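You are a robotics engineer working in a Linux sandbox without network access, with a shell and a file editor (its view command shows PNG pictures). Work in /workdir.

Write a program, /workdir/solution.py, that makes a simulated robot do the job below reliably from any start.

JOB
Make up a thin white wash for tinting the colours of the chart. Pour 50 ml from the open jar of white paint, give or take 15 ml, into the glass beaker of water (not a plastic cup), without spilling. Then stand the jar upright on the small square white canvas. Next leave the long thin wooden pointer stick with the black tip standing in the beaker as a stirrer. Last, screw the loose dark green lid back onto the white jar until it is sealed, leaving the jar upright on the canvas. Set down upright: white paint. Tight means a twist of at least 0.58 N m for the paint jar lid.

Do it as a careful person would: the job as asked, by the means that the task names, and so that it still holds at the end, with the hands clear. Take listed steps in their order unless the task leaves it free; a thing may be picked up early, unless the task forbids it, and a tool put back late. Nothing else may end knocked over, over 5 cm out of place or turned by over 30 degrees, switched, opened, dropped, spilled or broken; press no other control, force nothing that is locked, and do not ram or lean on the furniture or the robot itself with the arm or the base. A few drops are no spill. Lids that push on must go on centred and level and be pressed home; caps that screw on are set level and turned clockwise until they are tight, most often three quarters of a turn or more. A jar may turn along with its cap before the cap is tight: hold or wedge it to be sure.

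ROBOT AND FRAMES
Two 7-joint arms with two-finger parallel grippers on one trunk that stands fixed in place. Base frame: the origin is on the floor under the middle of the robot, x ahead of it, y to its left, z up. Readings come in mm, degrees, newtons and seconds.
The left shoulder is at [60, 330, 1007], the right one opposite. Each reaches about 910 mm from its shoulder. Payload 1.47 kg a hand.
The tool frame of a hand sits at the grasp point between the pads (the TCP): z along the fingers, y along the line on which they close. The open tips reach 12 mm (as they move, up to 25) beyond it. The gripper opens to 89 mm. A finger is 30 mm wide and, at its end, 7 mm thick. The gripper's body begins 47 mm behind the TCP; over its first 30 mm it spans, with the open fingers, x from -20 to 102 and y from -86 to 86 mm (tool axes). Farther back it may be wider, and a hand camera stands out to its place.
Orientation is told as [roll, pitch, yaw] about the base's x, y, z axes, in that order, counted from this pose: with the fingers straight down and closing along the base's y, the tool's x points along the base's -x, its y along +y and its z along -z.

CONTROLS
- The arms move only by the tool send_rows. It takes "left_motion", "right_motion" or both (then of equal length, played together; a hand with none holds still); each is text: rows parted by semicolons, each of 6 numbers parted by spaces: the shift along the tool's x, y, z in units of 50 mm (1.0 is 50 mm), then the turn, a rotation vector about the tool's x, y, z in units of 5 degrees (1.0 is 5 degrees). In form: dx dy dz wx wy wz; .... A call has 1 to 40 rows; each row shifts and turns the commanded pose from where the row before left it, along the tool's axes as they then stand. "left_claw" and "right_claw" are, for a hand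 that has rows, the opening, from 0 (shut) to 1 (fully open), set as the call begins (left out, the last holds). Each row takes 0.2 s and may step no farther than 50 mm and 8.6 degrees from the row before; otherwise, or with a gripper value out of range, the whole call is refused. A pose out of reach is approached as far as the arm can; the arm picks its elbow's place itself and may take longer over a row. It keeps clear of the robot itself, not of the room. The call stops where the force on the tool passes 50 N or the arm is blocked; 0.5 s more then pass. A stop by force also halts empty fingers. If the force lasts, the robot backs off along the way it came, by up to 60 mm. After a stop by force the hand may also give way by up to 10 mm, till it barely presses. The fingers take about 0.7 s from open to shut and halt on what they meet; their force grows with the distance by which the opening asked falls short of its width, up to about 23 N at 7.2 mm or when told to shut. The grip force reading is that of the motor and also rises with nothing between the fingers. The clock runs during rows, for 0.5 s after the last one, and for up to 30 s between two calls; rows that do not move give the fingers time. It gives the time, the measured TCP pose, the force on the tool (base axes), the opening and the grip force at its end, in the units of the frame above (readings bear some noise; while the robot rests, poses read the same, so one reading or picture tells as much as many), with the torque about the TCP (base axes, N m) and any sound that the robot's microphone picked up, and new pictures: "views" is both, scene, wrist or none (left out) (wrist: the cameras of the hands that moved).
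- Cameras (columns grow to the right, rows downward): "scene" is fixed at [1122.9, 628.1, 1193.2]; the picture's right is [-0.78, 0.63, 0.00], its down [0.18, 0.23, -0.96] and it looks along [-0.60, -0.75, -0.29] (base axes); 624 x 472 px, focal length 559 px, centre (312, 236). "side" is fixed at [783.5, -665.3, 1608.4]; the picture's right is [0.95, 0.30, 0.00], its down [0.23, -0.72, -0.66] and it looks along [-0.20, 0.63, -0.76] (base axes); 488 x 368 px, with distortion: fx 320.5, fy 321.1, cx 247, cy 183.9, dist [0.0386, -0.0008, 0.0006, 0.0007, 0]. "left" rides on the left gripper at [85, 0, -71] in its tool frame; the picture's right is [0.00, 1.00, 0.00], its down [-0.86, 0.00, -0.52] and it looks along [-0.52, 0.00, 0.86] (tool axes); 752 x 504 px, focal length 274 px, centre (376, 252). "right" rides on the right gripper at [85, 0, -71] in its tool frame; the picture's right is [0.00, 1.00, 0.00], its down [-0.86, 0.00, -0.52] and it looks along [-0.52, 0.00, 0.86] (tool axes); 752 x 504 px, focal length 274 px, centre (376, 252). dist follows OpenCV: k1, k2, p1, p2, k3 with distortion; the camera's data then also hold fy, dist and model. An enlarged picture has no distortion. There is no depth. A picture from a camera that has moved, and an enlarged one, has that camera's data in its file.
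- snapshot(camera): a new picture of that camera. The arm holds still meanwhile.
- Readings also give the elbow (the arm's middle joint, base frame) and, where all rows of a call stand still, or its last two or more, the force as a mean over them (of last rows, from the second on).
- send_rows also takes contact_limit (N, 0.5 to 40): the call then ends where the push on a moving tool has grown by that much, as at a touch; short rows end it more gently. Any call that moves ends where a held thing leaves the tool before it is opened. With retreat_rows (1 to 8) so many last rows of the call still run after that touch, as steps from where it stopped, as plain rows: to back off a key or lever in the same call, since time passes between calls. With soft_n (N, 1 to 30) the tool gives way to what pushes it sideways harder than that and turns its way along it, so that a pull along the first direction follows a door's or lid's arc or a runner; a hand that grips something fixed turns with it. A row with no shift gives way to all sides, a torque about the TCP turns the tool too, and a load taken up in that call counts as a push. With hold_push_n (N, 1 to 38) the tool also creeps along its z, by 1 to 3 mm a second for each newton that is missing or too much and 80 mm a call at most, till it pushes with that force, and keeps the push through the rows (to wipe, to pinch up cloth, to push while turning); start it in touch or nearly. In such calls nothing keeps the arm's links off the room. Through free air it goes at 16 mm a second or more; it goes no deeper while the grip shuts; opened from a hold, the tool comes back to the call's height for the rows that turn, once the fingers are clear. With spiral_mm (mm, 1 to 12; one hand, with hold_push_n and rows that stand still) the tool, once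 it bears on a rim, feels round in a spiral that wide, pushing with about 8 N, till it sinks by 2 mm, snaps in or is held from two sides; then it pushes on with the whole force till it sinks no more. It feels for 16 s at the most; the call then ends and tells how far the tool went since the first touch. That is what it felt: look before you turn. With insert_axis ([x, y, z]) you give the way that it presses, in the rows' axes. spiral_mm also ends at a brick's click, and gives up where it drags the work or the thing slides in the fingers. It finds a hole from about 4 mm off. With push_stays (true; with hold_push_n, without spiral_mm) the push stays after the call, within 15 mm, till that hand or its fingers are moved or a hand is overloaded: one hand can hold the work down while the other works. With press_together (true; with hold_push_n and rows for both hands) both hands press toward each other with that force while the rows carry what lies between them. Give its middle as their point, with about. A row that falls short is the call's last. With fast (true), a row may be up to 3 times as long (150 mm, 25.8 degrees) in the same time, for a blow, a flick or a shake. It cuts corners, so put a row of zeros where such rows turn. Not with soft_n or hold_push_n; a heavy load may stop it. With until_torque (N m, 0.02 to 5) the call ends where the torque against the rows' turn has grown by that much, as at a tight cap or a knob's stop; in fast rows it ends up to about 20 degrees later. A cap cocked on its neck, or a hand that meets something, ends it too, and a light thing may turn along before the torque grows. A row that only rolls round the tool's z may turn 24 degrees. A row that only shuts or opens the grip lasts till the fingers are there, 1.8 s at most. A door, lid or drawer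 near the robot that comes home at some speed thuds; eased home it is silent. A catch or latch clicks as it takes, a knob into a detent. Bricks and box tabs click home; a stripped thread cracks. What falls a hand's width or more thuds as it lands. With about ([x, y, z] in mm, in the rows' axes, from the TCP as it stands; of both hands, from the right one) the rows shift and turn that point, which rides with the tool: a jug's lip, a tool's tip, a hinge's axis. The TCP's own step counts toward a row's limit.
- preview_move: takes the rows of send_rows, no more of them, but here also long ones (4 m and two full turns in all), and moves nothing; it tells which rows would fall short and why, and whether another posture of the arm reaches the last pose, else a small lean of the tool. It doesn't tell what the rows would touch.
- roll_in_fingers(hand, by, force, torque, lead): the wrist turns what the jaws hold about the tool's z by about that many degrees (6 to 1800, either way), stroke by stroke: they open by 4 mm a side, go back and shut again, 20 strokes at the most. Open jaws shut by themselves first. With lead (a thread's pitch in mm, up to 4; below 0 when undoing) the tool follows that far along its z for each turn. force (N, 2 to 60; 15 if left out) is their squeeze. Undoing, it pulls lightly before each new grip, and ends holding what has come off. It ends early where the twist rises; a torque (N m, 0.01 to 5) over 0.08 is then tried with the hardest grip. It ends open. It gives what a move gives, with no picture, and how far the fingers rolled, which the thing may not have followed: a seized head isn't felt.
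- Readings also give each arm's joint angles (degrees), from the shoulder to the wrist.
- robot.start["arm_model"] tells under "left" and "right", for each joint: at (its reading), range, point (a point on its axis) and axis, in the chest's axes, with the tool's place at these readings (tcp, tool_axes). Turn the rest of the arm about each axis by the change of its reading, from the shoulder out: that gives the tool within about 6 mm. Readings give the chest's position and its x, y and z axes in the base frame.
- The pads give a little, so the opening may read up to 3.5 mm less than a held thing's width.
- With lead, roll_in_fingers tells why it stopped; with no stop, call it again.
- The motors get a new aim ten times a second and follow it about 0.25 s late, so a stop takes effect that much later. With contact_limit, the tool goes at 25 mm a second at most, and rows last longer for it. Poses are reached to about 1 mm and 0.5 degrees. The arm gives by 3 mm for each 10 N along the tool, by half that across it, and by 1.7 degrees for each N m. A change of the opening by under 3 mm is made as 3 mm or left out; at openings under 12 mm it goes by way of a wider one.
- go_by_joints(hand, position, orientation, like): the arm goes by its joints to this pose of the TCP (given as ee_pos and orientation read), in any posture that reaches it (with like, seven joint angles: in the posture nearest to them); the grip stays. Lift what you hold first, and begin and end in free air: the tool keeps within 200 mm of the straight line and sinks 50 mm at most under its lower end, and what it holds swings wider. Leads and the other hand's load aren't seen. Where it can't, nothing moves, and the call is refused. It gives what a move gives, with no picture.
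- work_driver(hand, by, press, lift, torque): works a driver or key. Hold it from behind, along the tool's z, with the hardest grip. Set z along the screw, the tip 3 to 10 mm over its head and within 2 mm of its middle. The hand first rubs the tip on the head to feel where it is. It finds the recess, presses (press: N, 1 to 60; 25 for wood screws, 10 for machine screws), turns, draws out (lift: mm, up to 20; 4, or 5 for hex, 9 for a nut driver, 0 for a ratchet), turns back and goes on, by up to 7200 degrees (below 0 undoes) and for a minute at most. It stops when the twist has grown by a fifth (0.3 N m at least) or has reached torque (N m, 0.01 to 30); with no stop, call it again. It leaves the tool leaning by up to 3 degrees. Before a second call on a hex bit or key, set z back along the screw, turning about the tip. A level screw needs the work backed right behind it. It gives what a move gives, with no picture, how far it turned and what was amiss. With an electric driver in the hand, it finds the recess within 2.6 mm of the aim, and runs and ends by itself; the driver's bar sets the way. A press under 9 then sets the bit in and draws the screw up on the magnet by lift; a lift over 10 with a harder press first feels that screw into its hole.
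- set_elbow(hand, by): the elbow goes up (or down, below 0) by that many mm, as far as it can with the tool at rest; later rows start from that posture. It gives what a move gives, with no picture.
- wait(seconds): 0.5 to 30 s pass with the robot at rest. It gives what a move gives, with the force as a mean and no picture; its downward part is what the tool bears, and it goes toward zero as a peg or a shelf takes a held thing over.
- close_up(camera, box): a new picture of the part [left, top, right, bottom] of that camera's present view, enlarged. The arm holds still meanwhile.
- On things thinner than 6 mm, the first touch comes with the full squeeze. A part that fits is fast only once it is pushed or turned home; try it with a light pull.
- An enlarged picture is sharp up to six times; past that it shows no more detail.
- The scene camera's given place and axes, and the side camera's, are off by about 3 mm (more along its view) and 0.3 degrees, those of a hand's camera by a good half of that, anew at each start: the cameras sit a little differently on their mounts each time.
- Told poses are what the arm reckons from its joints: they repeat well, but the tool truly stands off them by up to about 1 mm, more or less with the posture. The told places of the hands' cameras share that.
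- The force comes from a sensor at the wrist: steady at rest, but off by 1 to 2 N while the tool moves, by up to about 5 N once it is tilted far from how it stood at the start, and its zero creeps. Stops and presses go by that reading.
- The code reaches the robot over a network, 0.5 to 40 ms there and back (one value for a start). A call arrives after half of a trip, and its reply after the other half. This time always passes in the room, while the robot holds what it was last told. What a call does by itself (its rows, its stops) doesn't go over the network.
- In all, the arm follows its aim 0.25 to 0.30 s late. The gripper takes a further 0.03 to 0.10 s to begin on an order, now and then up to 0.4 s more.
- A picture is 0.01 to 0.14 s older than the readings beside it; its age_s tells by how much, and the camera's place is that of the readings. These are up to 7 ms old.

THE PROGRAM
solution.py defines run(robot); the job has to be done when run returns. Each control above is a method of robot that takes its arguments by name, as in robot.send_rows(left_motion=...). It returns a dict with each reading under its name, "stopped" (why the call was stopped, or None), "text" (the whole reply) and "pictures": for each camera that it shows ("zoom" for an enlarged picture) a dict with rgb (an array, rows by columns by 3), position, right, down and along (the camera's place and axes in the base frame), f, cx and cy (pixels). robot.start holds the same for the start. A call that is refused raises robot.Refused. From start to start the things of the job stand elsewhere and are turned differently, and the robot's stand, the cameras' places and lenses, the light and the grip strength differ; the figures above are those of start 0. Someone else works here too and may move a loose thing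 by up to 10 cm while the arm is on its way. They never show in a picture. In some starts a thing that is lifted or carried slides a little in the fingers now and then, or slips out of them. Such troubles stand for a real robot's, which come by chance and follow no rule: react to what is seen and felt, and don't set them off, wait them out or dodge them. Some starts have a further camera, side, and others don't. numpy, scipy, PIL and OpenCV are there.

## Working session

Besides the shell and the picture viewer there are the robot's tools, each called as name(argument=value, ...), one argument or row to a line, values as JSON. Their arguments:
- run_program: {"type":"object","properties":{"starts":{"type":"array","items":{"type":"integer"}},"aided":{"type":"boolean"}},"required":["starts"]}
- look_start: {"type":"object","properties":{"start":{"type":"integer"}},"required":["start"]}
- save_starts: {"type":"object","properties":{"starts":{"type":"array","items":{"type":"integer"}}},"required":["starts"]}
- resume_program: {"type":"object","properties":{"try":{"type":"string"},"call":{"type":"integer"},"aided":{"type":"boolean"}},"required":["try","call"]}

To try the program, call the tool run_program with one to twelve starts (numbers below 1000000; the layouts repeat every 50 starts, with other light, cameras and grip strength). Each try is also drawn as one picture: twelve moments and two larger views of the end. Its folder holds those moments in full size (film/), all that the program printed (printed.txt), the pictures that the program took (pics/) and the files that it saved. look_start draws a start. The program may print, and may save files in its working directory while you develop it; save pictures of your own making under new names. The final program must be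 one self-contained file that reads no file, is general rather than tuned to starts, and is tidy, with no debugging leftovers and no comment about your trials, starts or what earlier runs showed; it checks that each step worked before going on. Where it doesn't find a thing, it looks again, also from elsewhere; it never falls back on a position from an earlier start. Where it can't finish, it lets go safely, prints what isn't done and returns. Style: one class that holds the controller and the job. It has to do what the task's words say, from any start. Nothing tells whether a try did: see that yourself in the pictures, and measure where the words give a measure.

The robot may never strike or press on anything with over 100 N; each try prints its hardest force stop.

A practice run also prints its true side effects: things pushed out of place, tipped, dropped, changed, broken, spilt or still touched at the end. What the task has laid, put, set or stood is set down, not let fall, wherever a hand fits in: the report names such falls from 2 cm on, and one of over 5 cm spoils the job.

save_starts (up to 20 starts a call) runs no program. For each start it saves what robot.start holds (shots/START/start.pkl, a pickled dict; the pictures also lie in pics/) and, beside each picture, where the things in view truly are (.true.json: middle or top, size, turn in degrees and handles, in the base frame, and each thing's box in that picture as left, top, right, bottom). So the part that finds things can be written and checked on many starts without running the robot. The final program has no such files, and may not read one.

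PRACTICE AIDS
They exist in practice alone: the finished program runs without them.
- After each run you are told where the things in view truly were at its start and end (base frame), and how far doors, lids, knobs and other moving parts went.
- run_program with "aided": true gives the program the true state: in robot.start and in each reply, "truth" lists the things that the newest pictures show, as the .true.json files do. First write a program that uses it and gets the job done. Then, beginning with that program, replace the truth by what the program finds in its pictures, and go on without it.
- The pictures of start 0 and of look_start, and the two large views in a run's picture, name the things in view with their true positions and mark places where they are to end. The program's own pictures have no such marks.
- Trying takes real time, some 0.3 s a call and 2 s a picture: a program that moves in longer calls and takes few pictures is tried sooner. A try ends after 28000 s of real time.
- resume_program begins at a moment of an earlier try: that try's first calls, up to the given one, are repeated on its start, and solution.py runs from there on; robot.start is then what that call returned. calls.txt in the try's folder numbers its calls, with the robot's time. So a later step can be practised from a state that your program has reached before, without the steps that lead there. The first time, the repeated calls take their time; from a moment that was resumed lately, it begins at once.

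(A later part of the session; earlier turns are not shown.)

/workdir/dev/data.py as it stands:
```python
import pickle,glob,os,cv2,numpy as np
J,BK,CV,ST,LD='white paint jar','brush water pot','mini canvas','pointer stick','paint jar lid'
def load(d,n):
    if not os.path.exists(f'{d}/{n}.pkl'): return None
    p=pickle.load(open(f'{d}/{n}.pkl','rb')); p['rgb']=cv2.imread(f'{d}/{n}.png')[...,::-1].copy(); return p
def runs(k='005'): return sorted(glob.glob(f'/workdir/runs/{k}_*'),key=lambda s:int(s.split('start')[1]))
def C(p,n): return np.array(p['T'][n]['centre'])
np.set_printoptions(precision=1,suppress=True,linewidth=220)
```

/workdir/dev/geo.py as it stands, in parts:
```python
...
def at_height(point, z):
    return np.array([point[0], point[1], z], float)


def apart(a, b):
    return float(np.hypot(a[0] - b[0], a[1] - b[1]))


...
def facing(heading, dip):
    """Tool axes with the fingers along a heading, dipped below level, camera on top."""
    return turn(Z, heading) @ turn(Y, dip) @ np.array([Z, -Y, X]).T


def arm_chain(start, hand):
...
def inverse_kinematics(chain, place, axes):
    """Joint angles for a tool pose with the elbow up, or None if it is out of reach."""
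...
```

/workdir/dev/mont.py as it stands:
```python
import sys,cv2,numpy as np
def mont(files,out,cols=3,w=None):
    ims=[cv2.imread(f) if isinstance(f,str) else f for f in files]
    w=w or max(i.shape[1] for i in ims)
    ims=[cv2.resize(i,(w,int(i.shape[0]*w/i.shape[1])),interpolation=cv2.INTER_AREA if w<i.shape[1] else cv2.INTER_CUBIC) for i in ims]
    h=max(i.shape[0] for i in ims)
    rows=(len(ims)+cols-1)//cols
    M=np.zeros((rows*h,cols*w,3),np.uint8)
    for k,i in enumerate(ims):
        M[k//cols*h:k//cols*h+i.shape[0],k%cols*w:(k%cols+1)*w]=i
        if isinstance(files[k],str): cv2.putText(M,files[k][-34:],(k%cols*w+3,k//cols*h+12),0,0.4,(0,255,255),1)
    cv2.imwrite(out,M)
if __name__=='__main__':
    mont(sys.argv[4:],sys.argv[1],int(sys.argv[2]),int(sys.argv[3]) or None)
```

View /workdir/v/a.png

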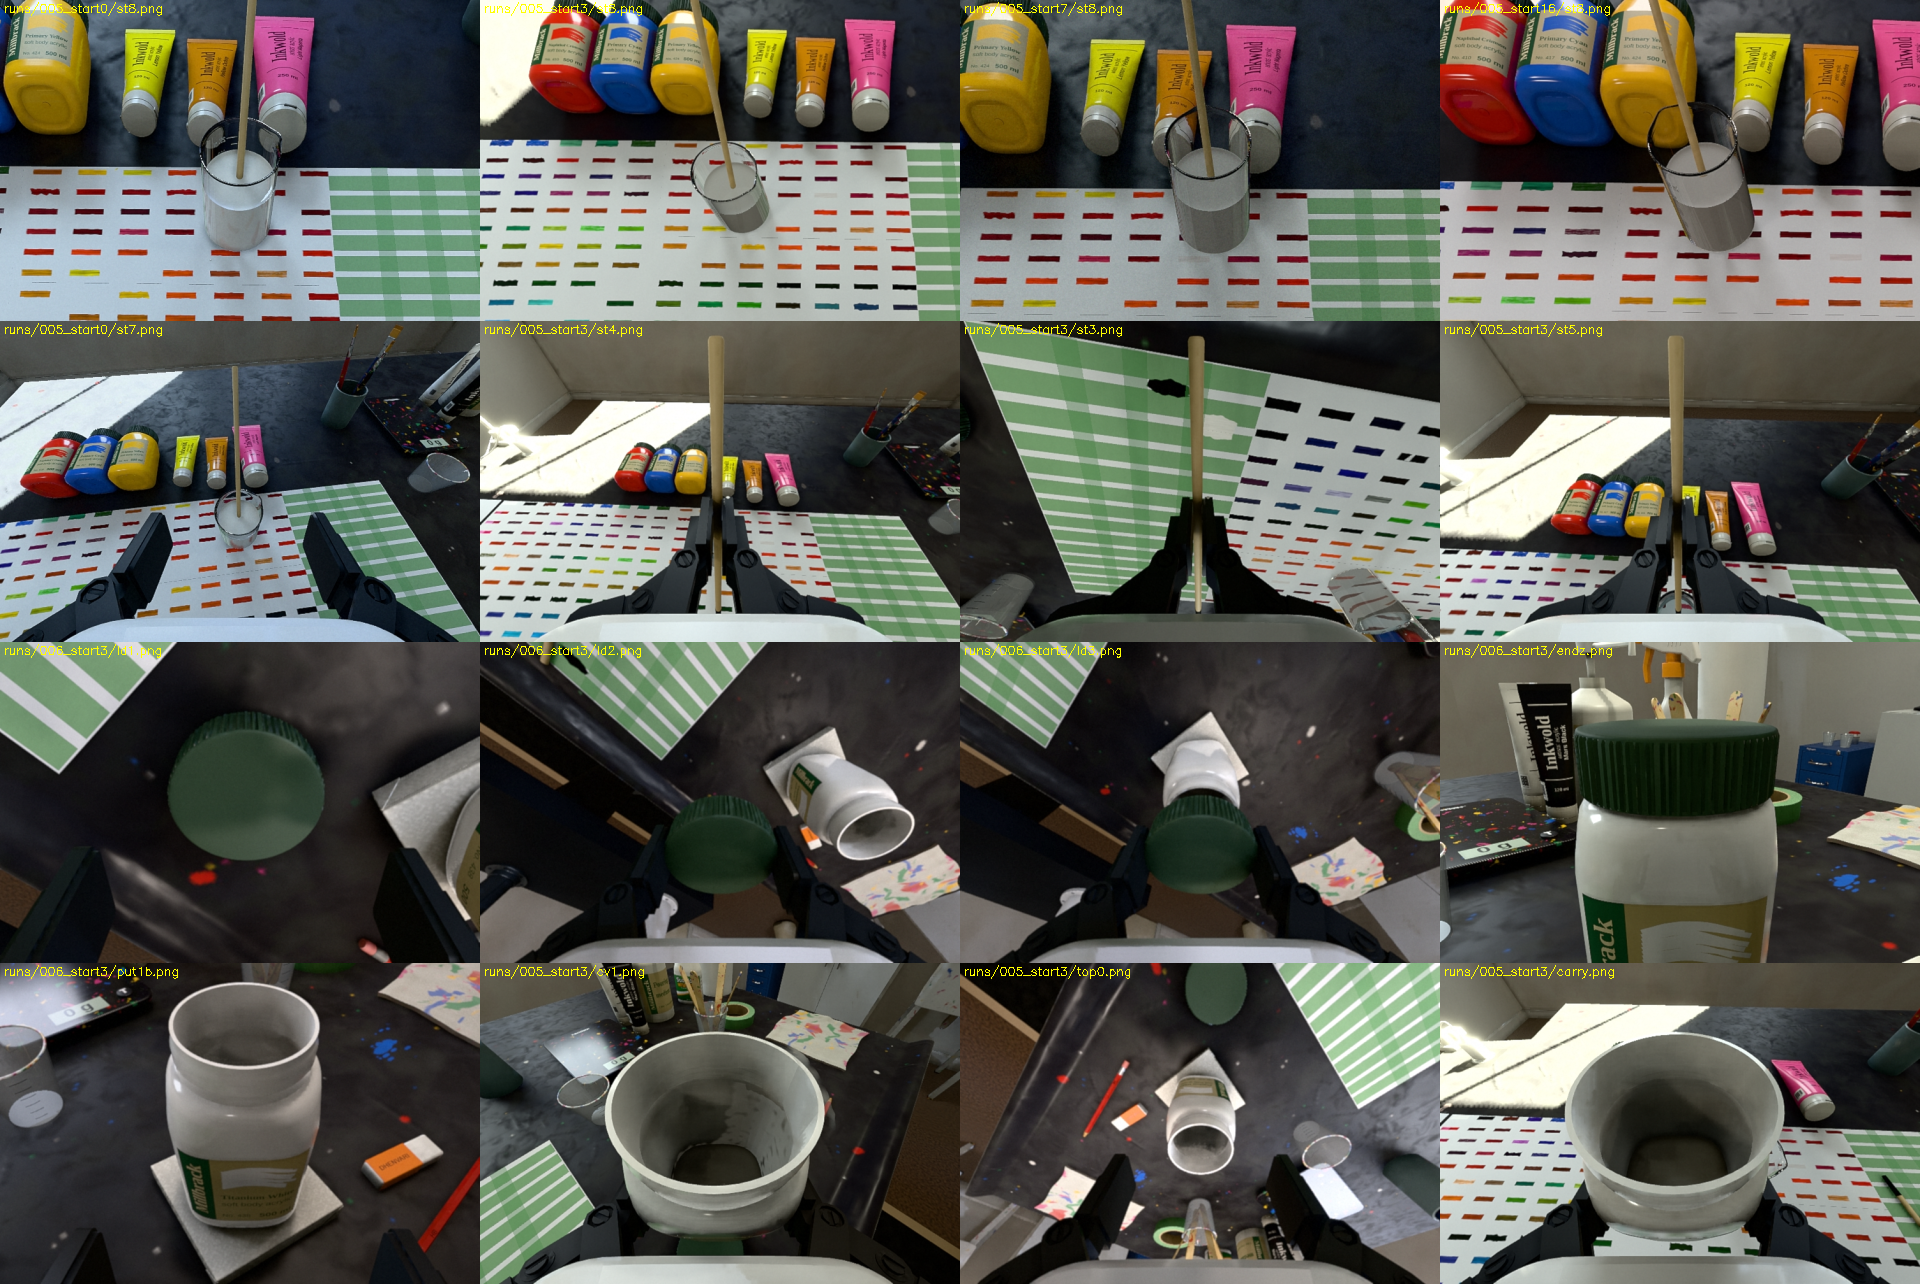

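```bash
cd /workdir && grep -n "hold_push_n" dev/e1.py dev/e2.py dev/e3.py | cut -c1-260; cat dev/mk.sh; for d in runs/002_start3 runs/003_start1 runs/004_start13 runs/004_start2; do echo == $d; grep -c . $d/calls.txt; grep "hold_push" $d/calls.txt | cut -c1-40,200-400 | head -8; done; cat dev/tv.py | head -50
```

```text
dev/e3.py:72:        rep=b.up(robot.send_rows(right_motion=';'.join(['0 0 0 0 0 1.2']*5),hold_push_n=10 if k<3 else 36,views='scene'))
#!/bin/bash
cat /workdir/dev/lib.py /workdir/dev/$1 > /workdir/solution.py
== runs/002_start3
42
== runs/003_start1
131
== runs/004_start13
73
== runs/004_start2
73
exec(open('dev/geo.py').read()); exec(open('dev/vis.py').read())
from data import *
import sys,time
rng=np.random.default_rng(0)
T={'jar':(find_jar,J,'ovL ovR ovRz j1a j1b put1b top0 top1 ld0',-63),'bk':(find_beaker,BK,'ovL ovR ovLz bk1 bk2 p00 st0 st4 st4z',-48),'cv':(find_canvas,CV,'ovR ovRz cv0',8),'ld':(find_lid,LD,'ovL ovR ovRz ld0 ld1',10.5),'st':(find_stick,ST,'ovL ovR st0 st1',0)}
for k in sys.argv[1:]:
    f,th,ns,dz=T[k]
    for n in ns.split():
        out=[];t=time.time()
        for d in runs():
            p=load(d,n); c=C(p,th)+dz*Z
            if k=='jar': c[2]=760.8 if c[2]<770 else 776
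            wide=n in('ovL','ovR')
            near=at_height([700,p['position'][1]],c[2]) if wide else c+np.r_[rng.uniform(-60,60,2),0]
            q,y,s=f(p,near,400 if wide else 130); e=q-c
            out.append('%.0f,%.0f%s/%02d'%(e[0],e[1],'' if k not in('cv','st') else ',%.0f'%wrap(y-p['T'][th]['yaw'],90 if k=='cv' else 360),s*100))
        print(k,n,'%.1fs'%((time.time()-t)/12),' '.join(out),flush=True)
```

```bash
cd /workdir && sed -n 60,90p dev/e3.py | cut -c1-260; tail -40 runs/004_start2/printed.txt | cut -c1-220
```

```text
    lid=C(LD); D=side(0,90); g=np.array([lid[0],lid[1],783.])
    gj('right',g+[0,0,190],D)
    D=side(90,90)
    b.move('right',g+[0,0,100],D); b.snap('right','ld'); tr(LD)
    lid=C(LD);g=np.array([lid[0],lid[1],783.]); b.move('right',g+[0,0,50],D)
    b.move('right',g,D,step=20,still=2); b.grip('right',0)
    b.move('right',g+[0,0,165],D); b.snap('right','ld2'); tr(LD,J)
    jar=C(J); D=side(160,90)
    b.move('right',[jar[0],jar[1],940],D,still=2); b.snap('right','ld3'); tr(LD,J)
    b.move('right',[jar[0],jar[1],930],D,still=2)
    rep=b.move('right',[jar[0],jar[1],900],D,step=2,contact_limit=5);  b.snap('right','ld4'); tr(LD,J,CV)
    for k in range(11):
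        rep=b.up(robot.send_rows(right_motion=';'.join(['0 0 0 0 0 1.2']*5),hold_push_n=10 if k<3 else 36,views='scene'))
        print(k,rep['stopped'],[rep['right_'+x] for x in('ee_pos','orientation','wrist_force','torque','joint angles','gripper_width')],rep['t'],[l for l in rep['text'].split('\n') if not l.startswith(('left_','right_','chest','t:'))]); tr(LD,J,CV)
1 None [[706.7, -212.5, 908.6], [0.3, -0.2, -80.1], [-0.9, 0.6, 8.9], [-0.12, 0.25, 0.04], [6.7, 40.9, 5.7, 68.4, -4.1, 70.6, -87.5], 68.0] 105.5 ["right joints allow a turn about the tool's z of: [280.0, -100.0]"]
    paint jar lid {'centre': [706.0, -213.0, 896.0], 'yaw': -80.0, 'tilt': 0, 'foot_top_z': [885.0, 907.0]} real 274
    white paint jar {'centre': [706.0, -213.0, 838.0], 'yaw': -93.0, 'tilt': 0, 'foot_top_z': [775.0, 901.0]} real 274
    mini canvas {'centre': [705.0, -213.0, 768.0], 'yaw': 80.0, 'tilt': 0, 'foot_top_z': [760.0, 776.0]} real 274
2 None [[706.7, -212.6, 908.3], [0.4, -0.1, -110.2], [0.0, -0.2, 9.2], [-0.06, 0.32, 0.06], [10.0, 40.9, 0.6, 68.3, -0.7, 70.5, -59.2], 68.0] 107.1 ["right joints allow a turn about the tool's z of: [250.0, -130.0]"]
    paint jar lid {'centre': [706.0, -213.0, 895.0], 'yaw': -110.0, 'tilt': 0, 'foot_top_z': [884.0, 906.0]} real 280
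    white paint jar {'centre': [707.0, -213.0, 838.0], 'yaw': -93.0, 'tilt': 0, 'foot_top_z': [775.0, 901.0]} real 280
    mini canvas {'centre': [705.0, -213.0, 768.0], 'yaw': 80.0, 'tilt': 0, 'foot_top_z': [760.0, 776.0]} real 280
3 None [[709.5, -211.9, 905.2], [0.4, 1.2, -140.2], [-8.7, -2.9, 31.5], [0.15, 0.29, 0.08], [12.9, 40.9, -4.2, 69.2, 3.2, 68.8, -31.2], 68.0] 108.8 ["right joints allow a turn about the tool's z of: [220.0, -160.0]"]
    paint jar lid {'centre': [708.0, -213.0, 895.0], 'yaw': -140.0, 'tilt': 0, 'foot_top_z': [884.0, 906.0]} real 286
    white paint jar {'centre': [708.0, -213.0, 838.0], 'yaw': -94.0, 'tilt': 0, 'foot_top_z': [775.0, 901.0]} real 286
    mini canvas {'centre': [705.0, -213.0, 768.0], 'yaw': 80.0, 'tilt': 0, 'foot_top_z': [759.0, 776.0]} real 286
4 None [[711.8, -211.9, 899.1], [0.1, 1.8, -170.2], [-5.8, -1.3, 31.7], [-0.01, 0.03, 0.06], [16.4, 41.4, -9.4, 70.0, 6.7, 67.4, -3.0], 68.0] 110.3 ["right joints allow a turn about the tool's z of: [190.0, -190.0]"]
    paint jar lid {'centre': [709.0, -212.0, 895.0], 'yaw': -170.0, 'tilt': 0, 'foot_top_z': [884.0, 906.0]} real 291
    white paint jar {'centre': [709.0, -212.0, 838.0], 'yaw': -94.0, 'tilt': 0, 'foot_top_z': [775.0, 901.0]} real 291
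    mini canvas {'centre': [706.0, -213.0, 768.0], 'yaw': 80.0, 'tilt': 0, 'foot_top_z': [759.0, 776.0]} real 291
5 None [[714.0, -214.2, 895.3], [-0.1, 2.1, 160.6], [1.1, -2.8, 32.4], [-0.45, 0.17, 0.34], [19.8, 42.5, -14.8, 69.5, 9.8, 67.4, 24.7], 68.0] 111.8 ["right joints allow a turn about the tool's z of: [160.0, -220.0]"]
    paint jar lid {'centre': [711.0, -213.0, 892.0], 'yaw': 161.0, 'tilt': 0, 'foot_top_z': [881.0, 903.0]} real 298
    white paint jar {'centre': [711.0, -213.0, 836.0], 'yaw': -113.0, 'tilt': 0, 'foot_top_z': [773.0, 899.0]} real 298
    mini canvas {'centre': [705.0, -213.0, 766.0], 'yaw': 80.0, 'tilt': 0, 'foot_top_z': [758.0, 774.0]} real 298
6 None [[714.3, -218.5, 895.3], [-0.5, 1.9, 130.1], [1.9, -5.8, 35.9], [-0.75, 0.62, 0.3], [22.8, 43.5, -20.2, 68.8, 13.4, 68.6, 53.1], 68.0] 113.4 ["right joints allow a turn about the tool's z of: [130.0, -250.0]"]
    paint jar lid {'centre': [712.0, -217.0, 892.0], 'yaw': 131.0, 'tilt': 0, 'foot_top_z': [881.0, 903.0]} real 304
    white paint jar {'centre': [713.0, -216.0, 836.0], 'yaw': -143.0, 'tilt': 0, 'foot_top_z': [772.0, 899.0]} real 304
    mini canvas {'centre': [705.0, -213.0, 766.0], 'yaw': 79.0, 'tilt': 0, 'foot_top_z': [758.0, 774.0]} real 304
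7 None [[711.9, -219.3, 894.9], [-0.6, 1.0, 100.4], [-3.0, -7.7, 38.1], [-0.37, 1.07, 0.41], [25.5, 44.6, -25.1, 68.1, 17.4, 70.3, 80.8], 68.0] 115.0 ["right joints allow a turn about the tool's z of: [100.0, -280.0]"]
    paint jar lid {'centre': [711.0, -216.0, 892.0], 'yaw': 101.0, 'tilt': 0, 'foot_top_z': [881.0, 903.0]} real 310
    white paint jar {'centre': [711.0, -217.0, 836.0], 'yaw': -173.0, 'tilt': 0, 'foot_top_z': [772.0, 899.0]} real 310
    mini canvas {'centre': [705.0, -213.0, 766.0], 'yaw': 79.0, 'tilt': 0, 'foot_top_z': [758.0, 774.0]} real 310
8 None [[710.4, -215.5, 895.0], [-0.7, -0.5, 70.5], [-3.7, -4.2, 35.6], [0.18, 0.87, 0.37], [28.1, 45.3, -29.5, 68.5, 21.9, 70.8, 108.6], 68.0] 116.5 ["right joints allow a turn about the tool's z of: [70.0, -310.0]"]
    paint jar lid {'centre': [711.0, -213.0, 892.0], 'yaw': 71.0, 'tilt': 0, 'foot_top_z': [881.0, 903.0]} real 316
    white paint jar {'centre': [712.0, -213.0, 836.0], 'yaw': 157.0, 'tilt': 0, 'foot_top_z': [772.0, 899.0]} real 316
    mini canvas {'centre': [706.0, -213.0, 766.0], 'yaw': 79.0, 'tilt': 0, 'foot_top_z': [758.0, 774.0]} real 316
9 None [[711.9, -212.1, 895.1], [-0.5, -1.5, 40.9], [-4.1, -1.5, 36.1], [0.3, 0.44, 0.46], [31.1, 46.3, -34.3, 68.8, 26.0, 70.7, 136.6], 68.0] 118.1 ["right joints allow a turn about the tool's z of: [40.0, -340.0]"]
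    paint jar lid {'centre': [714.0, -210.0, 892.0], 'yaw': 41.0, 'tilt': 0, 'foot_top_z': [881.0, 903.0]} real 322
    white paint jar {'centre': [714.0, -210.0, 836.0], 'yaw': 127.0, 'tilt': 0, 'foot_top_z': [772.0, 899.0]} real 322
    mini canvas {'centre': [706.0, -213.0, 766.0], 'yaw': 79.0, 'tilt': 0, 'foot_top_z': [758.0, 774.0]} real 322
10 None [[713.7, -212.6, 894.8], [-0.3, -2.1, 10.9], [-0.2, -0.8, 34.5], [-0.04, -0.05, 0.44], [34.2, 47.6, -39.3, 69.2, 29.6, 70.8, 164.9], 67.6] 119.6 ["right joints allow a turn about the tool's z of: [10.0, -360.0]"]
    paint jar lid {'centre': [717.0, -212.0, 892.0], 'yaw': 11.0, 'tilt': 0, 'foot_top_z': [881.0, 903.0]} real 328
    white paint jar {'centre': [717.0, -212.0, 836.0], 'yaw': 97.0, 'tilt': 0, 'foot_top_z': [773.0, 899.0]} real 328
    mini canvas {'centre': [706.0, -212.0, 766.0], 'yaw': 79.0, 'tilt': 0, 'foot_top_z': [758.0, 774.0]} real 328
```

```bash
cd /workdir && python3 -c "
import pickle,numpy as np,glob
for k in range(20):
    s=pickle.load(open(f'shots/{k}/start.pkl','rb')); p=s['pictures']['scene']; print(k,np.round(p['position']),np.round(p['along'],2),round(p['f']),p['rgb'].shape,p.get('dist') is not None,list(s['pictures']),s['pictures']['left']['rgb'].shape,round(s['pictures']['left']['f']),s['pictures']['left'].get('dist'))
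"; python3 dev/mont.py v/a.png 3 624 runs/006_start0/hold2.png runs/006_start3/hold2.png runs/006_start9/hold2.png runs/006_start13/hold2.png runs/006_start14/hold2.png runs/005_start7/hold2.png
```

```text
0 [1123.  628. 1193.] [-0.6  -0.75 -0.29] 559 (472, 624, 3) False ['scene', 'right', 'left', 'side'] (504, 752, 3) 274 None
1 [ 999.  691. 1181.] [-0.51 -0.82 -0.27] 558 (472, 624, 3) False ['scene', 'right', 'left', 'side'] (504, 752, 3) 274 None
2 [ 108.  820. 1171.] [ 0.52 -0.83 -0.22] 648 (472, 624, 3) False ['scene', 'right', 'left', 'side'] (504, 752, 3) 274 None
3 [1269. -334. 1163.] [-0.85  0.45 -0.27] 566 (472, 624, 3) False ['scene', 'right', 'left', 'side'] (504, 752, 3) 274 None
4 [1175. -539. 1341.] [-0.61  0.61 -0.51] 470 (472, 624, 3) False ['scene', 'right', 'left', 'side'] (504, 752, 3) 274 None
5 [1350.  123. 1294.] [-0.9  -0.15 -0.41] 624 (472, 624, 3) False ['scene', 'right', 'left', 'side'] (504, 752, 3) 274 None
6 [  43.  649. 1235.] [ 0.62 -0.71 -0.32] 602 (472, 624, 3) False ['scene', 'right', 'left', 'side'] (504, 752, 3) 274 None
7 [  749. -1155.  1240.] [-0.14  0.96 -0.26] 648 (472, 624, 3) False ['scene', 'right', 'left', 'side'] (504, 752, 3) 274 None
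8 [1364. -113. 1176.] [-0.95  0.18 -0.26] 543 (472, 624, 3) False ['scene', 'right', 'left', 'side'] (504, 752, 3) 274 None
9 [1175.  587. 1357.] [-0.64 -0.61 -0.47] 584 (472, 624, 3) False ['scene', 'right', 'left', 'side'] (504, 752, 3) 274 None
10 [ 724. -764. 1288.] [-0.24  0.87 -0.44] 488 (472, 624, 3) False ['scene', 'right', 'left', 'side'] (504, 752, 3) 274 None
11 [ 870.  795. 1272.] [-0.37 -0.84 -0.4 ] 562 (472, 624, 3) False ['scene', 'right', 'left', 'side'] (504, 752, 3) 274 None
12 [1245.  424. 1289.] [-0.76 -0.49 -0.42] 609 (472, 624, 3) False ['scene', 'right', 'left', 'side'] (504, 752, 3) 274 None
13 [1418. -200. 1228.] [-0.94  0.09 -0.33] 588 (472, 624, 3) False ['scene', 'right', 'left', 'side'] (504, 752, 3) 274 None
14 [ -74. 1043. 1241.] [ 0.53 -0.82 -0.23] 648 (472, 624, 3) False ['scene', 'right', 'left', 'side'] (504, 752, 3) 274 None
15 [-1.00e+00  6.80e+02  1.27e+03] [ 0.65 -0.69 -0.33] 579 (472, 624, 3) False ['scene', 'right', 'left', 'side'] (504, 752, 3) 274 None
16 [ -20. -629. 1229.] [ 0.71  0.63 -0.31] 604 (472, 624, 3) False ['scene', 'right', 'left', 'side'] (504, 752, 3) 274 None
17 [ 816. -845. 1253.] [-0.26  0.88 -0.41] 476 (472, 624, 3) False ['scene', 'right', 'left', 'side'] (504, 752, 3) 274 None
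18 [ 779. -855. 1135.] [-0.23  0.93 -0.27] 526 (472, 624, 3) False ['scene', 'right', 'left', 'side'] (504, 752, 3) 274 None
19 [  46. -760. 1118.] [ 0.62  0.76 -0.18] 648 (472, 624, 3) False ['scene', 'right', 'left', 'side'] (504, 752, 3) 274 None
```

View /workdir/v/a.png

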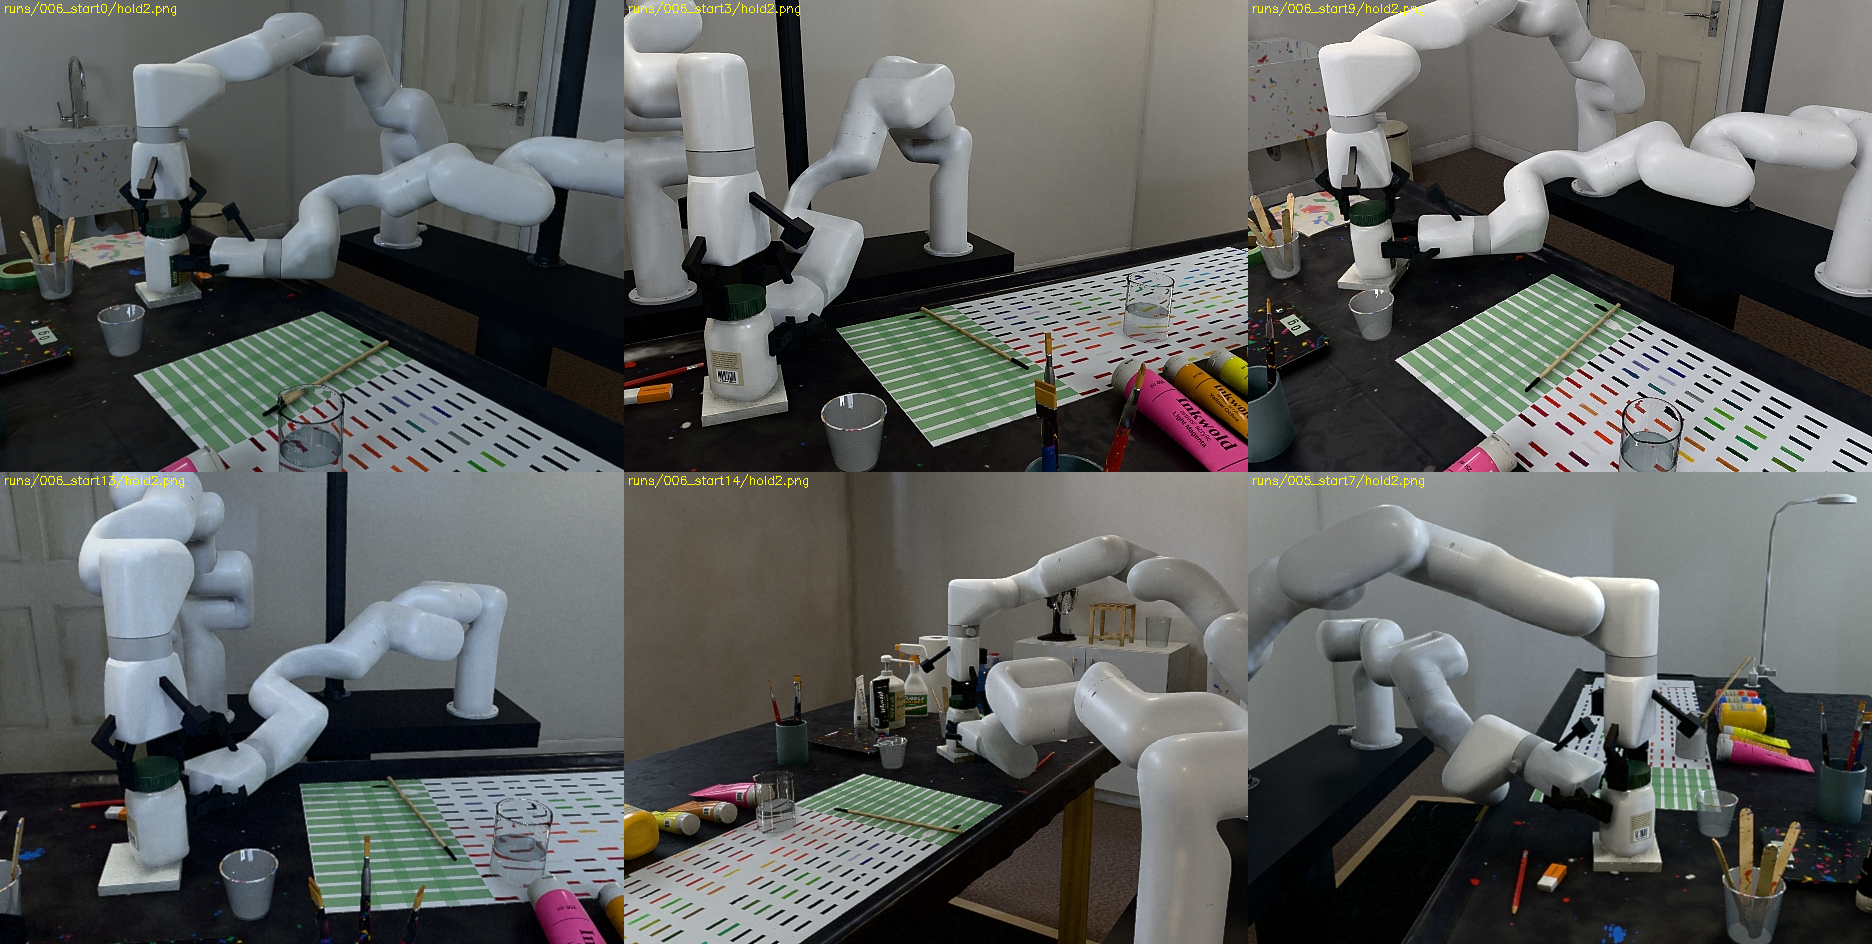

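```bash
cd /workdir && for d in runs/005_*; do echo -n "$d w=$(grep -m1 WEIGHT $d/log.txt | cut -d' ' -f4) "; grep LEVEL $d/log.txt | awk '{ if ($4+0==$4) printf "%.0f:%.0f ", $5,$8; else printf "%s:%.0f ", $4,$7 }'; echo; done; grep -A3 -B8 "LEVEL 0" runs/005_start0/log.txt | cut -c1-200; grep "pointer" runs/005_start0/log.txt | cut -c1-120;  grep -B1 -A12 "tr pointer" runs/005_start5/log.txt | head -30 | cut -c1-200
```

```text
runs/005_start0 w=2.68 64:0 66:0 68:0 70:-0 72:0 74:0 76:0 78:2 80:4 82:12 84:22 86:36 86:31 88:32 89:32 back:32 up:65 final:65 
runs/005_start10 w=2.59 65:0 67:0 69:0 71:0 73:0 75:0 77:0 79:2 81:7 83:16 85:34 86:46 back:52 up:48 final:48 
runs/005_start13 w=2.54 65:0 67:0 69:1 71:0 73:1 75:0 77:3 79:9 81:18 83:38 84:48 back:54 up:49 final:50 
runs/005_start14 w=2.88 61:0 63:-0 65:0 67:-0 69:0 71:-0 73:0 75:2 77:3 79:15 81:26 83:35 84:45 back:52 up:52 final:51 
runs/005_start16 w=2.47 66:0 68:-0 70:0 72:-0 74:-1 76:4 78:7 80:19 82:28 83:41 84:51 back:56 up:56 final:52 
runs/005_start17 w=2.47 66:0 68:0 70:0 72:-0 74:0 76:-0 78:2 80:5 82:12 84:23 86:32 87:47 back:52 up:23 final:23 
runs/005_start3 w=2.12 70:0 72:0 74:0 76:0 78:4 80:8 82:18 84:29 85:41 86:48 back:54 up:54 final:53 
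runs/005_start4 w=3.02 60:0 62:-0 64:0 66:-0 68:0 70:-0 72:0 74:2 76:9 78:19 80:35 81:51 back:57 up:53 final:52 
runs/005_start5 w=2.35 67:0 69:-0 71:1 73:0 75:5 77:11 79:22 81:32 82:47 back:52 up:48 final:48 
runs/005_start7 w=2.56 65:0 67:-0 69:0 71:-0 73:0 75:7 77:10 79:11 81:21 83:38 84:47 back:55 up:55 final:53 
runs/005_start8 w=3.04 60:0 62:0 64:0 66:0 68:0 70:0 72:0 74:2 76:9 78:17 80:28 81:48 back:55 up:55 final:51 
runs/005_start9 w=2.79 62:0 64:-0 66:0 68:-0 70:0 72:-0 74:0 76:3 78:9 80:16 82:38 83:48 back:53 up:48 final:49 
24 29.5   TEXT ['4.71 times; it has an f, cx and cy of its own']
25 31.8 mv right [627.2, 96.2, 835.2]  err [0.1, 0.3, 0.2] 0.3 j [38, 52, -1, 108, 0, -50, 1] F [2.3, -2.0, 0.5] [0.06, 0.16, 0.42] w 88.8
26 33.6 mv left [802.2, 273.4, 931.8]  err [0.5, -0.1, -0.7] 0.2 j [-6, 40, 11, 105, -4, -30, -5] F [-0.1, -1.2, -2.6] [0.07, -0.02, 0.16] w 73.6
27 36.5 mv left [800.3, 316.7, 905.0]  err [0.1, -0.1, -0.5] 0.2 j [43, 58, -44, 102, 30, -27, -46] F [0.2, -0.7, -1.9] [0.01, 0.09, 0.11] w 73.6
28 37.7 mv left [800.9, 316.5, 902.6]  err [0.7, -0.7, -0.2] 0.3 j [45, 61, -47, 101, 33, -26, -48] F [-0.4, -1.1, -2.4] [0.04, -0.01, 0.12] w 73.6
29 37.7   tr white paint jar [808.0, 313.0, 904.0] -108.0 64
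30 37.7   TEXT ['3.27 times; it has an f, cx and cy of its own']
30 37.7 rim [811.0, 235.1, 855.5] 0.58
30 37.7 LEVEL 0 63.62 40.0 0.75
31 39.1 mv left [800.9, 316.9, 901.0]  err [0.7, -0.3, -0.4] 0.4 j [46, 62, -48, 101, 33, -26, -48] F [-0.9, -1.0, -2.0] [0.02, 0.02, 0.08] w 73.6
32 39.1   TEXT ['3.27 times; it has an f, cx and cy of its own']
32 39.1 LEVEL 1 65.62 40.1 0.75 0.34
0 0.0   TRUTH pointer stick [656.0, 94.0, 765.0] 8.0 0
111 122.2   tr pointer stick [656.0, 96.0, 825.0] 8.0 2
116 129.6   tr pointer stick [739.0, 244.0, 1006.0] 173.0 70
118 131.5   tr pointer stick [858.0, 229.0, 1006.0] 173.0 70
121 136.3   tr pointer stick [850.0, 231.0, 886.0] 173.0 63
125 140.5   tr pointer stick [853.0, 231.0, 880.0] 174.0 58
127 142.6   tr pointer stick [853.0, 231.0, 880.0] 174.0 58
76 85.7 mv left [570.1, 90.1, 849.4]  err [-0.3, 0.1, 0.9] 0.2 j [25, 25, 1, 104, 0, 51, -147] F [0.4, -0.1, 0.1] [0.0, 0.08, -0.01] w 0.0
77 85.7   tr pointer stick [606.0, 96.0, 765.0] 8.0 0
78 87.3 mv left [570.3, 89.4, 941.1]  err [-0.1, -0.6, 1.1] 0.0 j [24, 19, 2, 97, -1, 64, -146] F [-0.3, 0.7, -0.5] [-0.11, -0.05, -0.01] w 0.0
79 90.0 mv left [569.9, 89.4, 939.8]  err [-0.5, -0.6, -0.2] 0.2 j [42, 20, -20, 97, 8, 64, 13] F [0.4, 0.2, -0.4] [-0.02, 0.05, 0.02] w 0.0
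80 93.0 mv left [705.2, 250.2, 1048.2]  err [0.0, -0.1, 0.6] 0.2 j [46, 19, -48, 127, -22, -34, 29] F [0.6, 0.1, -0.9] [-0.01, -0.13, -0.01] w 0.0
82 93.0   TEXT ['2.86 times; it has an f, cx and cy of its own']
82 93.0   tr pointer stick [606.0, 96.0, 765.0] 8.0 0
83 94.7 mv left [824.0, 235.2, 1047.7]  err [-0.3, -0.3, 0.1] 0.2 j [21, 35, -27, 94, -35, -23, 45] F [0.9, 0.4, -0.6] [-0.03, -0.06, -0.05] w 0.0
84 94.7   tr pointer stick [606.0, 96.0, 765.0] 8.0 0
85 97.3 mv left [819.4, 235.8, 937.3]  err [-0.2, -0.3, -0.6] 0.3 j [23, 45, -28, 96, -29, -28, 42] F [1.0, -0.1, -0.4] [0.01, -0.01, 0.02] w 0.0
86 99.4 mv left [819.7, 236.1, 922.9]  err [-0.7, 0.1, -0.0] 0.4 j [22, 46, -27, 96, -29, -28, 42] F [0.8, 0.3, -0.4] [-0.02, -0.01, -0.05] w 0.0
87 99.4   tr pointer stick [606.0, 96.0, 765.0] 8.0 0
87 99.4   tr brush water pot [788.0, 240.0, 809.0] -92.0 0
88 100.6 mv left [819.7, 236.1, 923.1]  err [-0.7, 0.1, 0.2] 0.4 j [22, 46, -28, 96, -29, -27, 42] F [1.2, 0.2, -0.5] [-0.01, 0.0, -0.04] w 36.0
89 102.2 mv left [713.9, 249.3, 977.1]  err [-0.4, 0.2, -0.3] 0.4 j [39, 26, -42, 124, -27, -32, 35] F [0.5, 0.1, -0.6] [0.0, -0.06, -0.01] w 36.0
90 103.4 mv left [714.2, 249.0, 977.2]  err [-0.1, -0.1, -0.2] 0.4 j [39, 26, -42, 124, -27, -32, 35] F [0.7, 0.1, -0.7] [-0.01, -0.07, -0.02] w 88.3
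91 103.4   tr pointer stick [606.0, 96.0, 765.0] 8.0 0
91 103.4   tr brush water pot [788.0, 240.0, 809.0] -92.0 0
92 105.5 travel left [470.0, 250.0, 1080.0] [13.0, -41.0, 0.0, 153.0, -22.0, 26.0, 29.0] [13.6, -41.3, -0.7, 153.1, -22.0, 25.5, 29.1] [-0.2, 0.3, -0.3]
93 105.5   TEXT ['2.47 times; it has an f, cx and cy of its own']
93 105.5   tr pointer stick [606.0, 96.0, 765.0] 8.0 0
93 105.5   tr brush water pot [788.0, 240.0, 809.0] -92.0 0
94 105.5   TEXT ['2.58 times; it has an f, cx and cy of its own']
95 109.5 travel right [668.86, -223.86, 957.0] [10.0, 30.0, 0.0, 78.0, -0.0, 72.0, -125.0] [8.9, 30.3, 1.5, 77.3, -1.0, 72.5, -124.7] [0.54, 0.46, -0.2]
97 109.5   TEXT ['2.98 times; it has an f, cx and cy of its own']
97 109.5   tr white paint jar [683.0, -238.0, 839.0] -127.0 0
98 112.2 mv right [540.2, -149.5, 958.2]  err [0.2, 0.5, 0.2] 0.2 j [15, 9, 6, 108, -1, 64, -114] F [-0.1, -0.2, 0.1] [0.04, -0.02, 0.01] w 88.8
99 113.9 mv right [540.5, -150.0, 838.3]  err [0.5, 0.0, 0.3] 0.2 j [15, 18, 6, 117, -3, 46, -112] F [-0.1, 0.1, 0.4] [-0.01, -0.02, 0.01] w 88.8
100 113.9   TEXT ['2.00 times; it has an f, cx and cy of its own']
101 114.9 mv right [540.8, -150.2, 828.2]  err [0.8, -0.2, 0.2] 0.2 j [15, 19, 6, 117, -3, 44, -112] F [-0.2, 0.1, 0.2] [0.0, -0.03, 0.01] w 88.8
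```

```bash
cd /workdir && grep -B9 -m1 "tr pointer" runs/005_start5/log.txt | cut -c1-220; grep -B9 -m1 "tr pointer" runs/005_start0/log.txt | cut -c1-220; grep -h "TEXT" runs/00[56]_*/log.txt | cut -d'[' -f2- | sed 's/[0-9.-]\+/N/g' | sort | uniq -c | sort -rn | cut -c1-260 | head -20; head -24 runs/006_start0/log.txt | cut -c1-200
```

```text
67 75.2 travel left [470.0, 250.0, 1080.0] [13.0, -41.0, 0.0, 153.0, -22.0, 26.0, 29.0] [13.6, -41.3, -0.6, 153.0, -22.6, 25.6, 29.5] [-0.5, 0.0, -0.2]
68 75.2   TEXT ['2.03 times; it has an f, cx and cy of its own']
69 79.5 travel left [570.35, 89.99, 898.5] [25.0, 21.0, 0.0, 100.0, 0.0, 58.0, -147.0] [24.2, 21.4, 1.2, 100.5, -0.5, 58.0, -146.5] [-0.25, -0.29, 0.6]
71 81.1 mv left [570.2, 90.3, 813.0]  err [-0.2, 0.3, -0.5] 0.1 j [24, 28, 2, 105, -1, 46, -146] F [-0.1, 0.3, -0.1] [-0.04, -0.04, 0.03] w 30.8
73 81.9 mv left [571.0, 89.5, 800.7]  err [0.6, -0.5, 0.2] 0.2 j [25, 30, 0, 105, 0, 45, -147] F [0.2, 0.1, -0.3] [-0.01, 0.03, 0.01] w 30.8
74 83.2 mv left [570.5, 89.8, 788.0]  err [0.1, -0.2, -0.5] 0.1 j [25, 31, 0, 106, 0, 43, -147] F [0.2, 0.2, -0.7] [-0.04, 0.03, 0.02] w 30.8
75 84.4 mv left [570.1, 90.1, 788.9]  err [-0.3, 0.1, 0.4] 0.1 j [25, 31, 0, 106, 0, 43, -147] F [0.2, 0.1, -0.7] [-0.01, 0.03, 0.01] w 6.9
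76 85.7   TEXT ['stopped in row 4 (left hand): the held thing left the tool; the commanded pose is now the measured one']
76 85.7 mv left [570.1, 90.1, 849.4]  err [-0.3, 0.1, 0.9] 0.2 j [25, 25, 1, 104, 0, 51, -147] F [0.4, -0.1, 0.1] [0.0, 0.08, -0.01] w 0.0
77 85.7   tr pointer stick [606.0, 96.0, 765.0] 8.0 0
100 108.2 mv right [641.8, -264.3, 943.5]  err [-0.4, -0.2, 0.3] 0.1 j [37, 43, -6, 93, 103, -62, -50] F [2.2, -0.2, 1.1] [0.12, 0.22, -0.2] w 88.8
101 111.6 travel right [470.0, -220.0, 1080.0] [18.0, -39.0, 0.0, 151.0, -28.0, 27.0, 38.0] [17.3, -39.0, 0.5, 150.8, -27.2, 27.3, 37.6] [0.2, -0.5, 0.3]
102 111.6   TEXT ['2.09 times; it has an f, cx and cy of its own']
103 115.9 travel left [620.35, 89.99, 898.5] [23.0, 30.0, 0.0, 87.0, -0.0, 63.0, -149.0] [23.5, 30.3, -0.4, 87.0, 0.1, 62.6, -148.6] [0.05, -0.09, 0.1]
105 117.5 mv left [620.2, 89.7, 813.9]  err [-0.2, -0.3, 0.4] 0.2 j [23, 36, 0, 92, 0, 52, -148] F [-0.3, -0.1, -0.1] [0.03, -0.04, 0.01] w 30.8
107 118.3 mv left [620.1, 90.2, 800.8]  err [-0.3, 0.2, 0.3] 0.1 j [23, 38, 1, 92, -1, 50, -148] F [0.0, 0.0, -0.2] [0.0, 0.01, -0.01] w 30.8
108 119.7 mv left [620.4, 89.8, 788.8]  err [0.0, -0.2, 0.3] 0.1 j [23, 39, 1, 92, -1, 49, -148] F [0.1, -0.5, -0.2] [0.07, 0.02, 0.01] w 30.8
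109 120.9 mv left [620.3, 89.8, 788.8]  err [-0.1, -0.2, 0.3] 0.1 j [23, 39, 1, 92, -1, 49, -148] F [0.0, -0.4, -0.3] [0.07, -0.01, 0.01] w 6.9
110 122.2 mv left [620.1, 90.0, 849.2]  err [-0.3, 0.0, 0.7] 0.2 j [24, 34, 0, 90, 0, 56, -149] F [-0.1, -0.4, -0.4] [0.07, 0.01, 0.01] w 6.9
111 122.2   tr pointer stick [656.0, 96.0, 825.0] 8.0 2
    395 'N times; it has an f, cx and cy of its own']
     22 "stopped in row N (left hand): the force on the tool changed by as much as was asked; the commanded pose now lies on the row's line"]
     18 'the left forearm leant on something, up to N N']
     17 "stopped in row N (right hand): the force on the tool changed by as much as was asked; the commanded pose now lies on the row's li"]
     14 "stopped in row N (right hand): the force on the tool changed by as much as was asked; the commanded pose now lies on the row's lin"]
     12 'fingers rolled: N', 'strokes: N']
      5 'stopped in row N (right hand): the torque grew by the amount asked; the commanded pose is now the measured one']
      3 'stopped in row N (left hand): the held thing left the tool; the commanded pose is now the measured one']
      1 'left hand out of reach, approached as far as the arm can: row N (row N: the arm would meet the other arm; short by N mm and N ']
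0 0.0   TRUTH white paint jar [720.0, -50.0, 824.0] -90.0 0
0 0.0   TRUTH brush water pot [811.0, 234.0, 809.0] 114.0 0
0 0.0   TRUTH mini canvas [720.0, -344.0, 768.0] 82.0 0
0 0.0   TRUTH pointer stick [656.0, 94.0, 765.0] 8.0 0
0 0.0   TRUTH paint jar lid [590.0, -150.0, 771.0] -90.0 0
1 4.1 travel left [470.0, 250.0, 1080.0] [13.0, -41.0, 0.0, 153.0, -22.0, 26.0, 29.0] [13.2, -41.2, -0.3, 152.9, -21.7, 25.5, 28.9] [0.2, 0.0, 0.2]
2 8.3 travel right [470.0, -220.0, 1080.0] [18.0, -39.0, 0.0, 151.0, -28.0, 27.0, 38.0] [16.8, -39.1, 1.0, 151.1, -27.1, 26.9, 37.6] [-0.1, -0.4, -0.3]
4 10.8 travel right [720.0, -344.0, 909.0] [-1.0, 42.0, 0.0, 66.0, -0.0, 72.0, 44.0] [-0.6, 41.9, -0.9, 66.5, 0.5, 71.6, 44.0] [0.1, 0.1, -0.3]
6 12.4 mv right [719.7, -344.2, 810.5]  err [-0.3, -0.2, -0.5] 0.1 j [0, 47, -1, 74, 1, 59, 44] F [-0.2, 0.1, 0.3] [-0.01, -0.04, 0.0] w 40.5
7 14.4   TEXT ["stopped in row 8 (right hand): the force on the tool changed by as much as was asked; the commanded pose now lies on the row's lin"]
7 14.4 mv right [720.5, -343.9, 799.3]  err [0.5, 0.1, 8.3] 0.1 j [0, 48, -1, 74, 1, 58, 44] F [-0.3, 0.3, 1.0] [-0.03, -0.04, -0.01] w 40.5
8 16.2   TRUTH mini canvas [710.0, -334.0, 768.0] 82.0 0
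8 16.2 mv right [707.9, -331.9, 798.8]  err [0.2, -1.1, -0.5] 0.1 j [1, 45, -1, 79, 1, 55, 45] F [1.1, -1.6, 3.4] [0.01, 0.0, 0.01] w 40.5
9 17.8 mv right [707.5, -330.9, 907.5]  err [-0.4, 1.0, -1.3] 0.1 j [1, 38, -1, 72, 1, 69, 45] F [-0.2, 0.1, 0.0] [-0.02, -0.03, 0.0] w 40.5
10 19.0 mv right [707.6, -330.9, 906.6]  err [-0.3, 1.0, -2.2] 0.0 j [1, 38, -1, 72, 1, 69, 45] F [0.0, 0.1, 0.0] [-0.02, -0.02, -0.01] w 88.3
11 19.0   tr mini canvas [710.0, -334.0, 768.0] 82.0 0
12 22.0   TRUTH white paint jar [701.0, -32.0, 825.0] -117.0 0
12 22.0 travel right [620.65, -50.0, 929.17] [46.0, 33.0, 0.0, 117.0, 62.0, -48.0, -29.0] [46.4, 32.6, -0.6, 117.0, 62.6, -47.3, -29.6] [0.05, -0.2, 0.13]
13 22.0   TEXT ['1.44 times; it has an f, cx and cy of its own']
14 23.7 mv right [601.3, -32.3, 858.7]  err [-0.3, -0.3, -0.5] 0.1 j [48, 43, 1, 116, 58, -54, -20] F [2.3, -1.9, 1.2] [0.13, 0.31, 0.26] w 88.3
15 23.7   TEXT ['2.03 times; it has an f, cx and cy of its own']
16 24.5 mv right [610.5, -31.9, 854.9]  err [-0.3, 0.1, -0.2] 0.1 j [47, 44, 0, 114, 58, -53, -20] F [2.4, -1.7, 0.9] [0.11, 0.27, 0.23] w 88.3
17 26.2 mv right [693.1, -32.5, 818.0]  err [0.1, -0.5, -0.5] 0.1 j [44, 57, -4, 96, 55, -46, -22] F [2.3, -1.9, 1.4] [0.12, 0.31, 0.27] w 88.3
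18 26.2   tr white paint jar [701.0, -32.0, 825.0] -117.0 0
```

```bash
cd /workdir && cat dev/truth.py | head -20; cat > dev/k4.py <<'EOF'
exec(open('dev/geo.py').read())
import pickle,json,glob
np.set_printoptions(precision=0,suppress=True,linewidth=200)
s=pickle.load(open('shots/0/start.pkl','rb'))
ch={h:arm_chain(s,h) for h in('left','right')}
SR=ch['right']['points'][0]; SL=ch['left']['points'][0]
for z in(783,800,850,909,930,947,970):
    r=600
    while inverse_kinematics(ch['right'],at_height(SR+r*X,z),facing(40,90)) is not None: r+=2
    print(z,r-2)
for k in range(20):
    T={}
    for f in glob.glob(f'shots/{k}/pics/*.true.json'):
        d=json.load(open(f)); d=d if isinstance(d,list) else d.get('things',d)
        for x in d: T.setdefault(x['name'],x)
    j=np.array(T['white paint jar']['centre']); c=np.array(T['mini canvas']['centre']); b=np.array(T['brush water pot']['centre'])
    print(k,j[:2],'cv',(c-j)[:2],T['mini canvas']['yaw'],'DL %.0f DR %.0f'%(apart(c,SL),apart(c,SR)),'bk',(b-j)[:2],'DL %.0f DR %.0f'%(apart(b,SL),apart(b,SR)),[(n[:8],(np.array(x['centre'])-c)[:2].tolist()) for n,x in T.items() if 0<apart(x['centre'],c)<150])
EOF
python3 dev/k4.py
```

```text
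import json,glob,pickle,sys
def truth(s):
    T={}
    for f in glob.glob(f'/workdir/shots/{s}/pics/*.true.json'):
        for t in json.load(open(f))['things']:
            if 'tape' in t['name']: continue
            T[t['name']]=t
    return T
if __name__=='__main__':
  import os
  for s in sorted(map(int,os.listdir('/workdir/shots'))):
    d=pickle.load(open(f'/workdir/shots/{s}/start.pkl','rb'))
    print(s,d['left_ee_pos'],d['right_ee_pos'],d['chest position'],list(d['pictures']),d['pictures']['scene']['position'],d['pictures']['left']['f'],d['pictures']['left']['rgb'].shape)
    for n,t in sorted(truth(s).items()): print('    ',n,t['centre'],t['size'],t['yaw'],t['foot_top_z'])
783 724
800 722
850 718
909 706
930 702
947 696
970 688
0 [720. -50.] cv [   0. -294.] 82.0 DL 943 DR 660 bk [ 91. 284.] DL 757 DR 939 []
1 [670. -50.] cv [  26. -308.] 127.0 DL 937 DR 637 bk [113. 270.] DL 731 DR 908 []
2 [670.   0.] cv [  35. -213.] 80.0 DL 843 DR 656 bk [ 68. 331.] DL 678 DR 947 []
3 [620. -50.] cv [ -47. -206.] 82.0 DL 779 DR 518 bk [ 58. 404.] DL 618 DR 922 [('paint ja', [-83.0, 106.0])]
4 [670. -50.] cv [  54. -222.] -90.0 DL 896 DR 667 bk [ 97. 369.] DL 707 DR 960 []
5 [670. -50.] cv [  14. -190.] -39.0 DL 845 DR 631 bk [118. 290.] DL 733 DR 925 []
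6 [670.   0.] cv [  -1. -211.] -85.0 DL 815 DR 621 bk [123. 263.] DL 736 DR 943 []
7 [720.   0.] cv [  -4. -226.] 97.0 DL 860 DR 664 bk [120. 279.] DL 782 DR 990 []
8 [620.   0.] cv [   0. -252.] 15.0 DL 808 DR 565 bk [ 62. 362.] DL 623 DR 930 []
9 [670. -50.] cv [  48. -276.] 35.0 DL 929 DR 658 bk [ 68. 375.] DL 678 DR 943 []
10 [670. -50.] cv [  16. -155.] 12.0 DL 823 DR 638 bk [ 88. 277.] DL 706 DR 893 []
11 [670.   0.] cv [ -13. -173.] 153.0 DL 781 DR 617 bk [113. 308.] DL 723 DR 964 [('paint ja', [-117.0, 73.0])]
12 [670. -50.] cv [   4. -192.] -29.0 DL 839 DR 620 bk [ 99. 310.] DL 712 DR 922 []
13 [ 670. -100.] cv [  71. -291.] -87.0 DL 992 DR 684 bk [102. 238.] DL 737 DR 852 []
14 [670.   0.] cv [  45. -286.] 148.0 DL 899 DR 657 bk [110. 278.] DL 722 DR 942 []
15 [670. -50.] cv [  -7. -267.] -172.0 DL 884 DR 603 bk [ 90. 391.] DL 700 DR 970 []
16 [720. -50.] cv [  16. -258.] -42.0 DL 930 DR 676 bk [118. 421.] DL 779 DR 1047 []
17 [720. -50.] cv [  17. -244.] 117.0 DL 921 DR 678 bk [ 98. 399.] DL 758 DR 1018 []
18 [720.   0.] cv [  -7. -291.] -177.0 DL 901 DR 654 bk [ 95. 275.] DL 757 DR 967 [('pencil', [-143.0, -39.0])]
19 [670. -50.] cv [  29. -256.] 88.0 DL 902 DR 640 bk [ 82. 274.] DL 700 DR 886 []
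```

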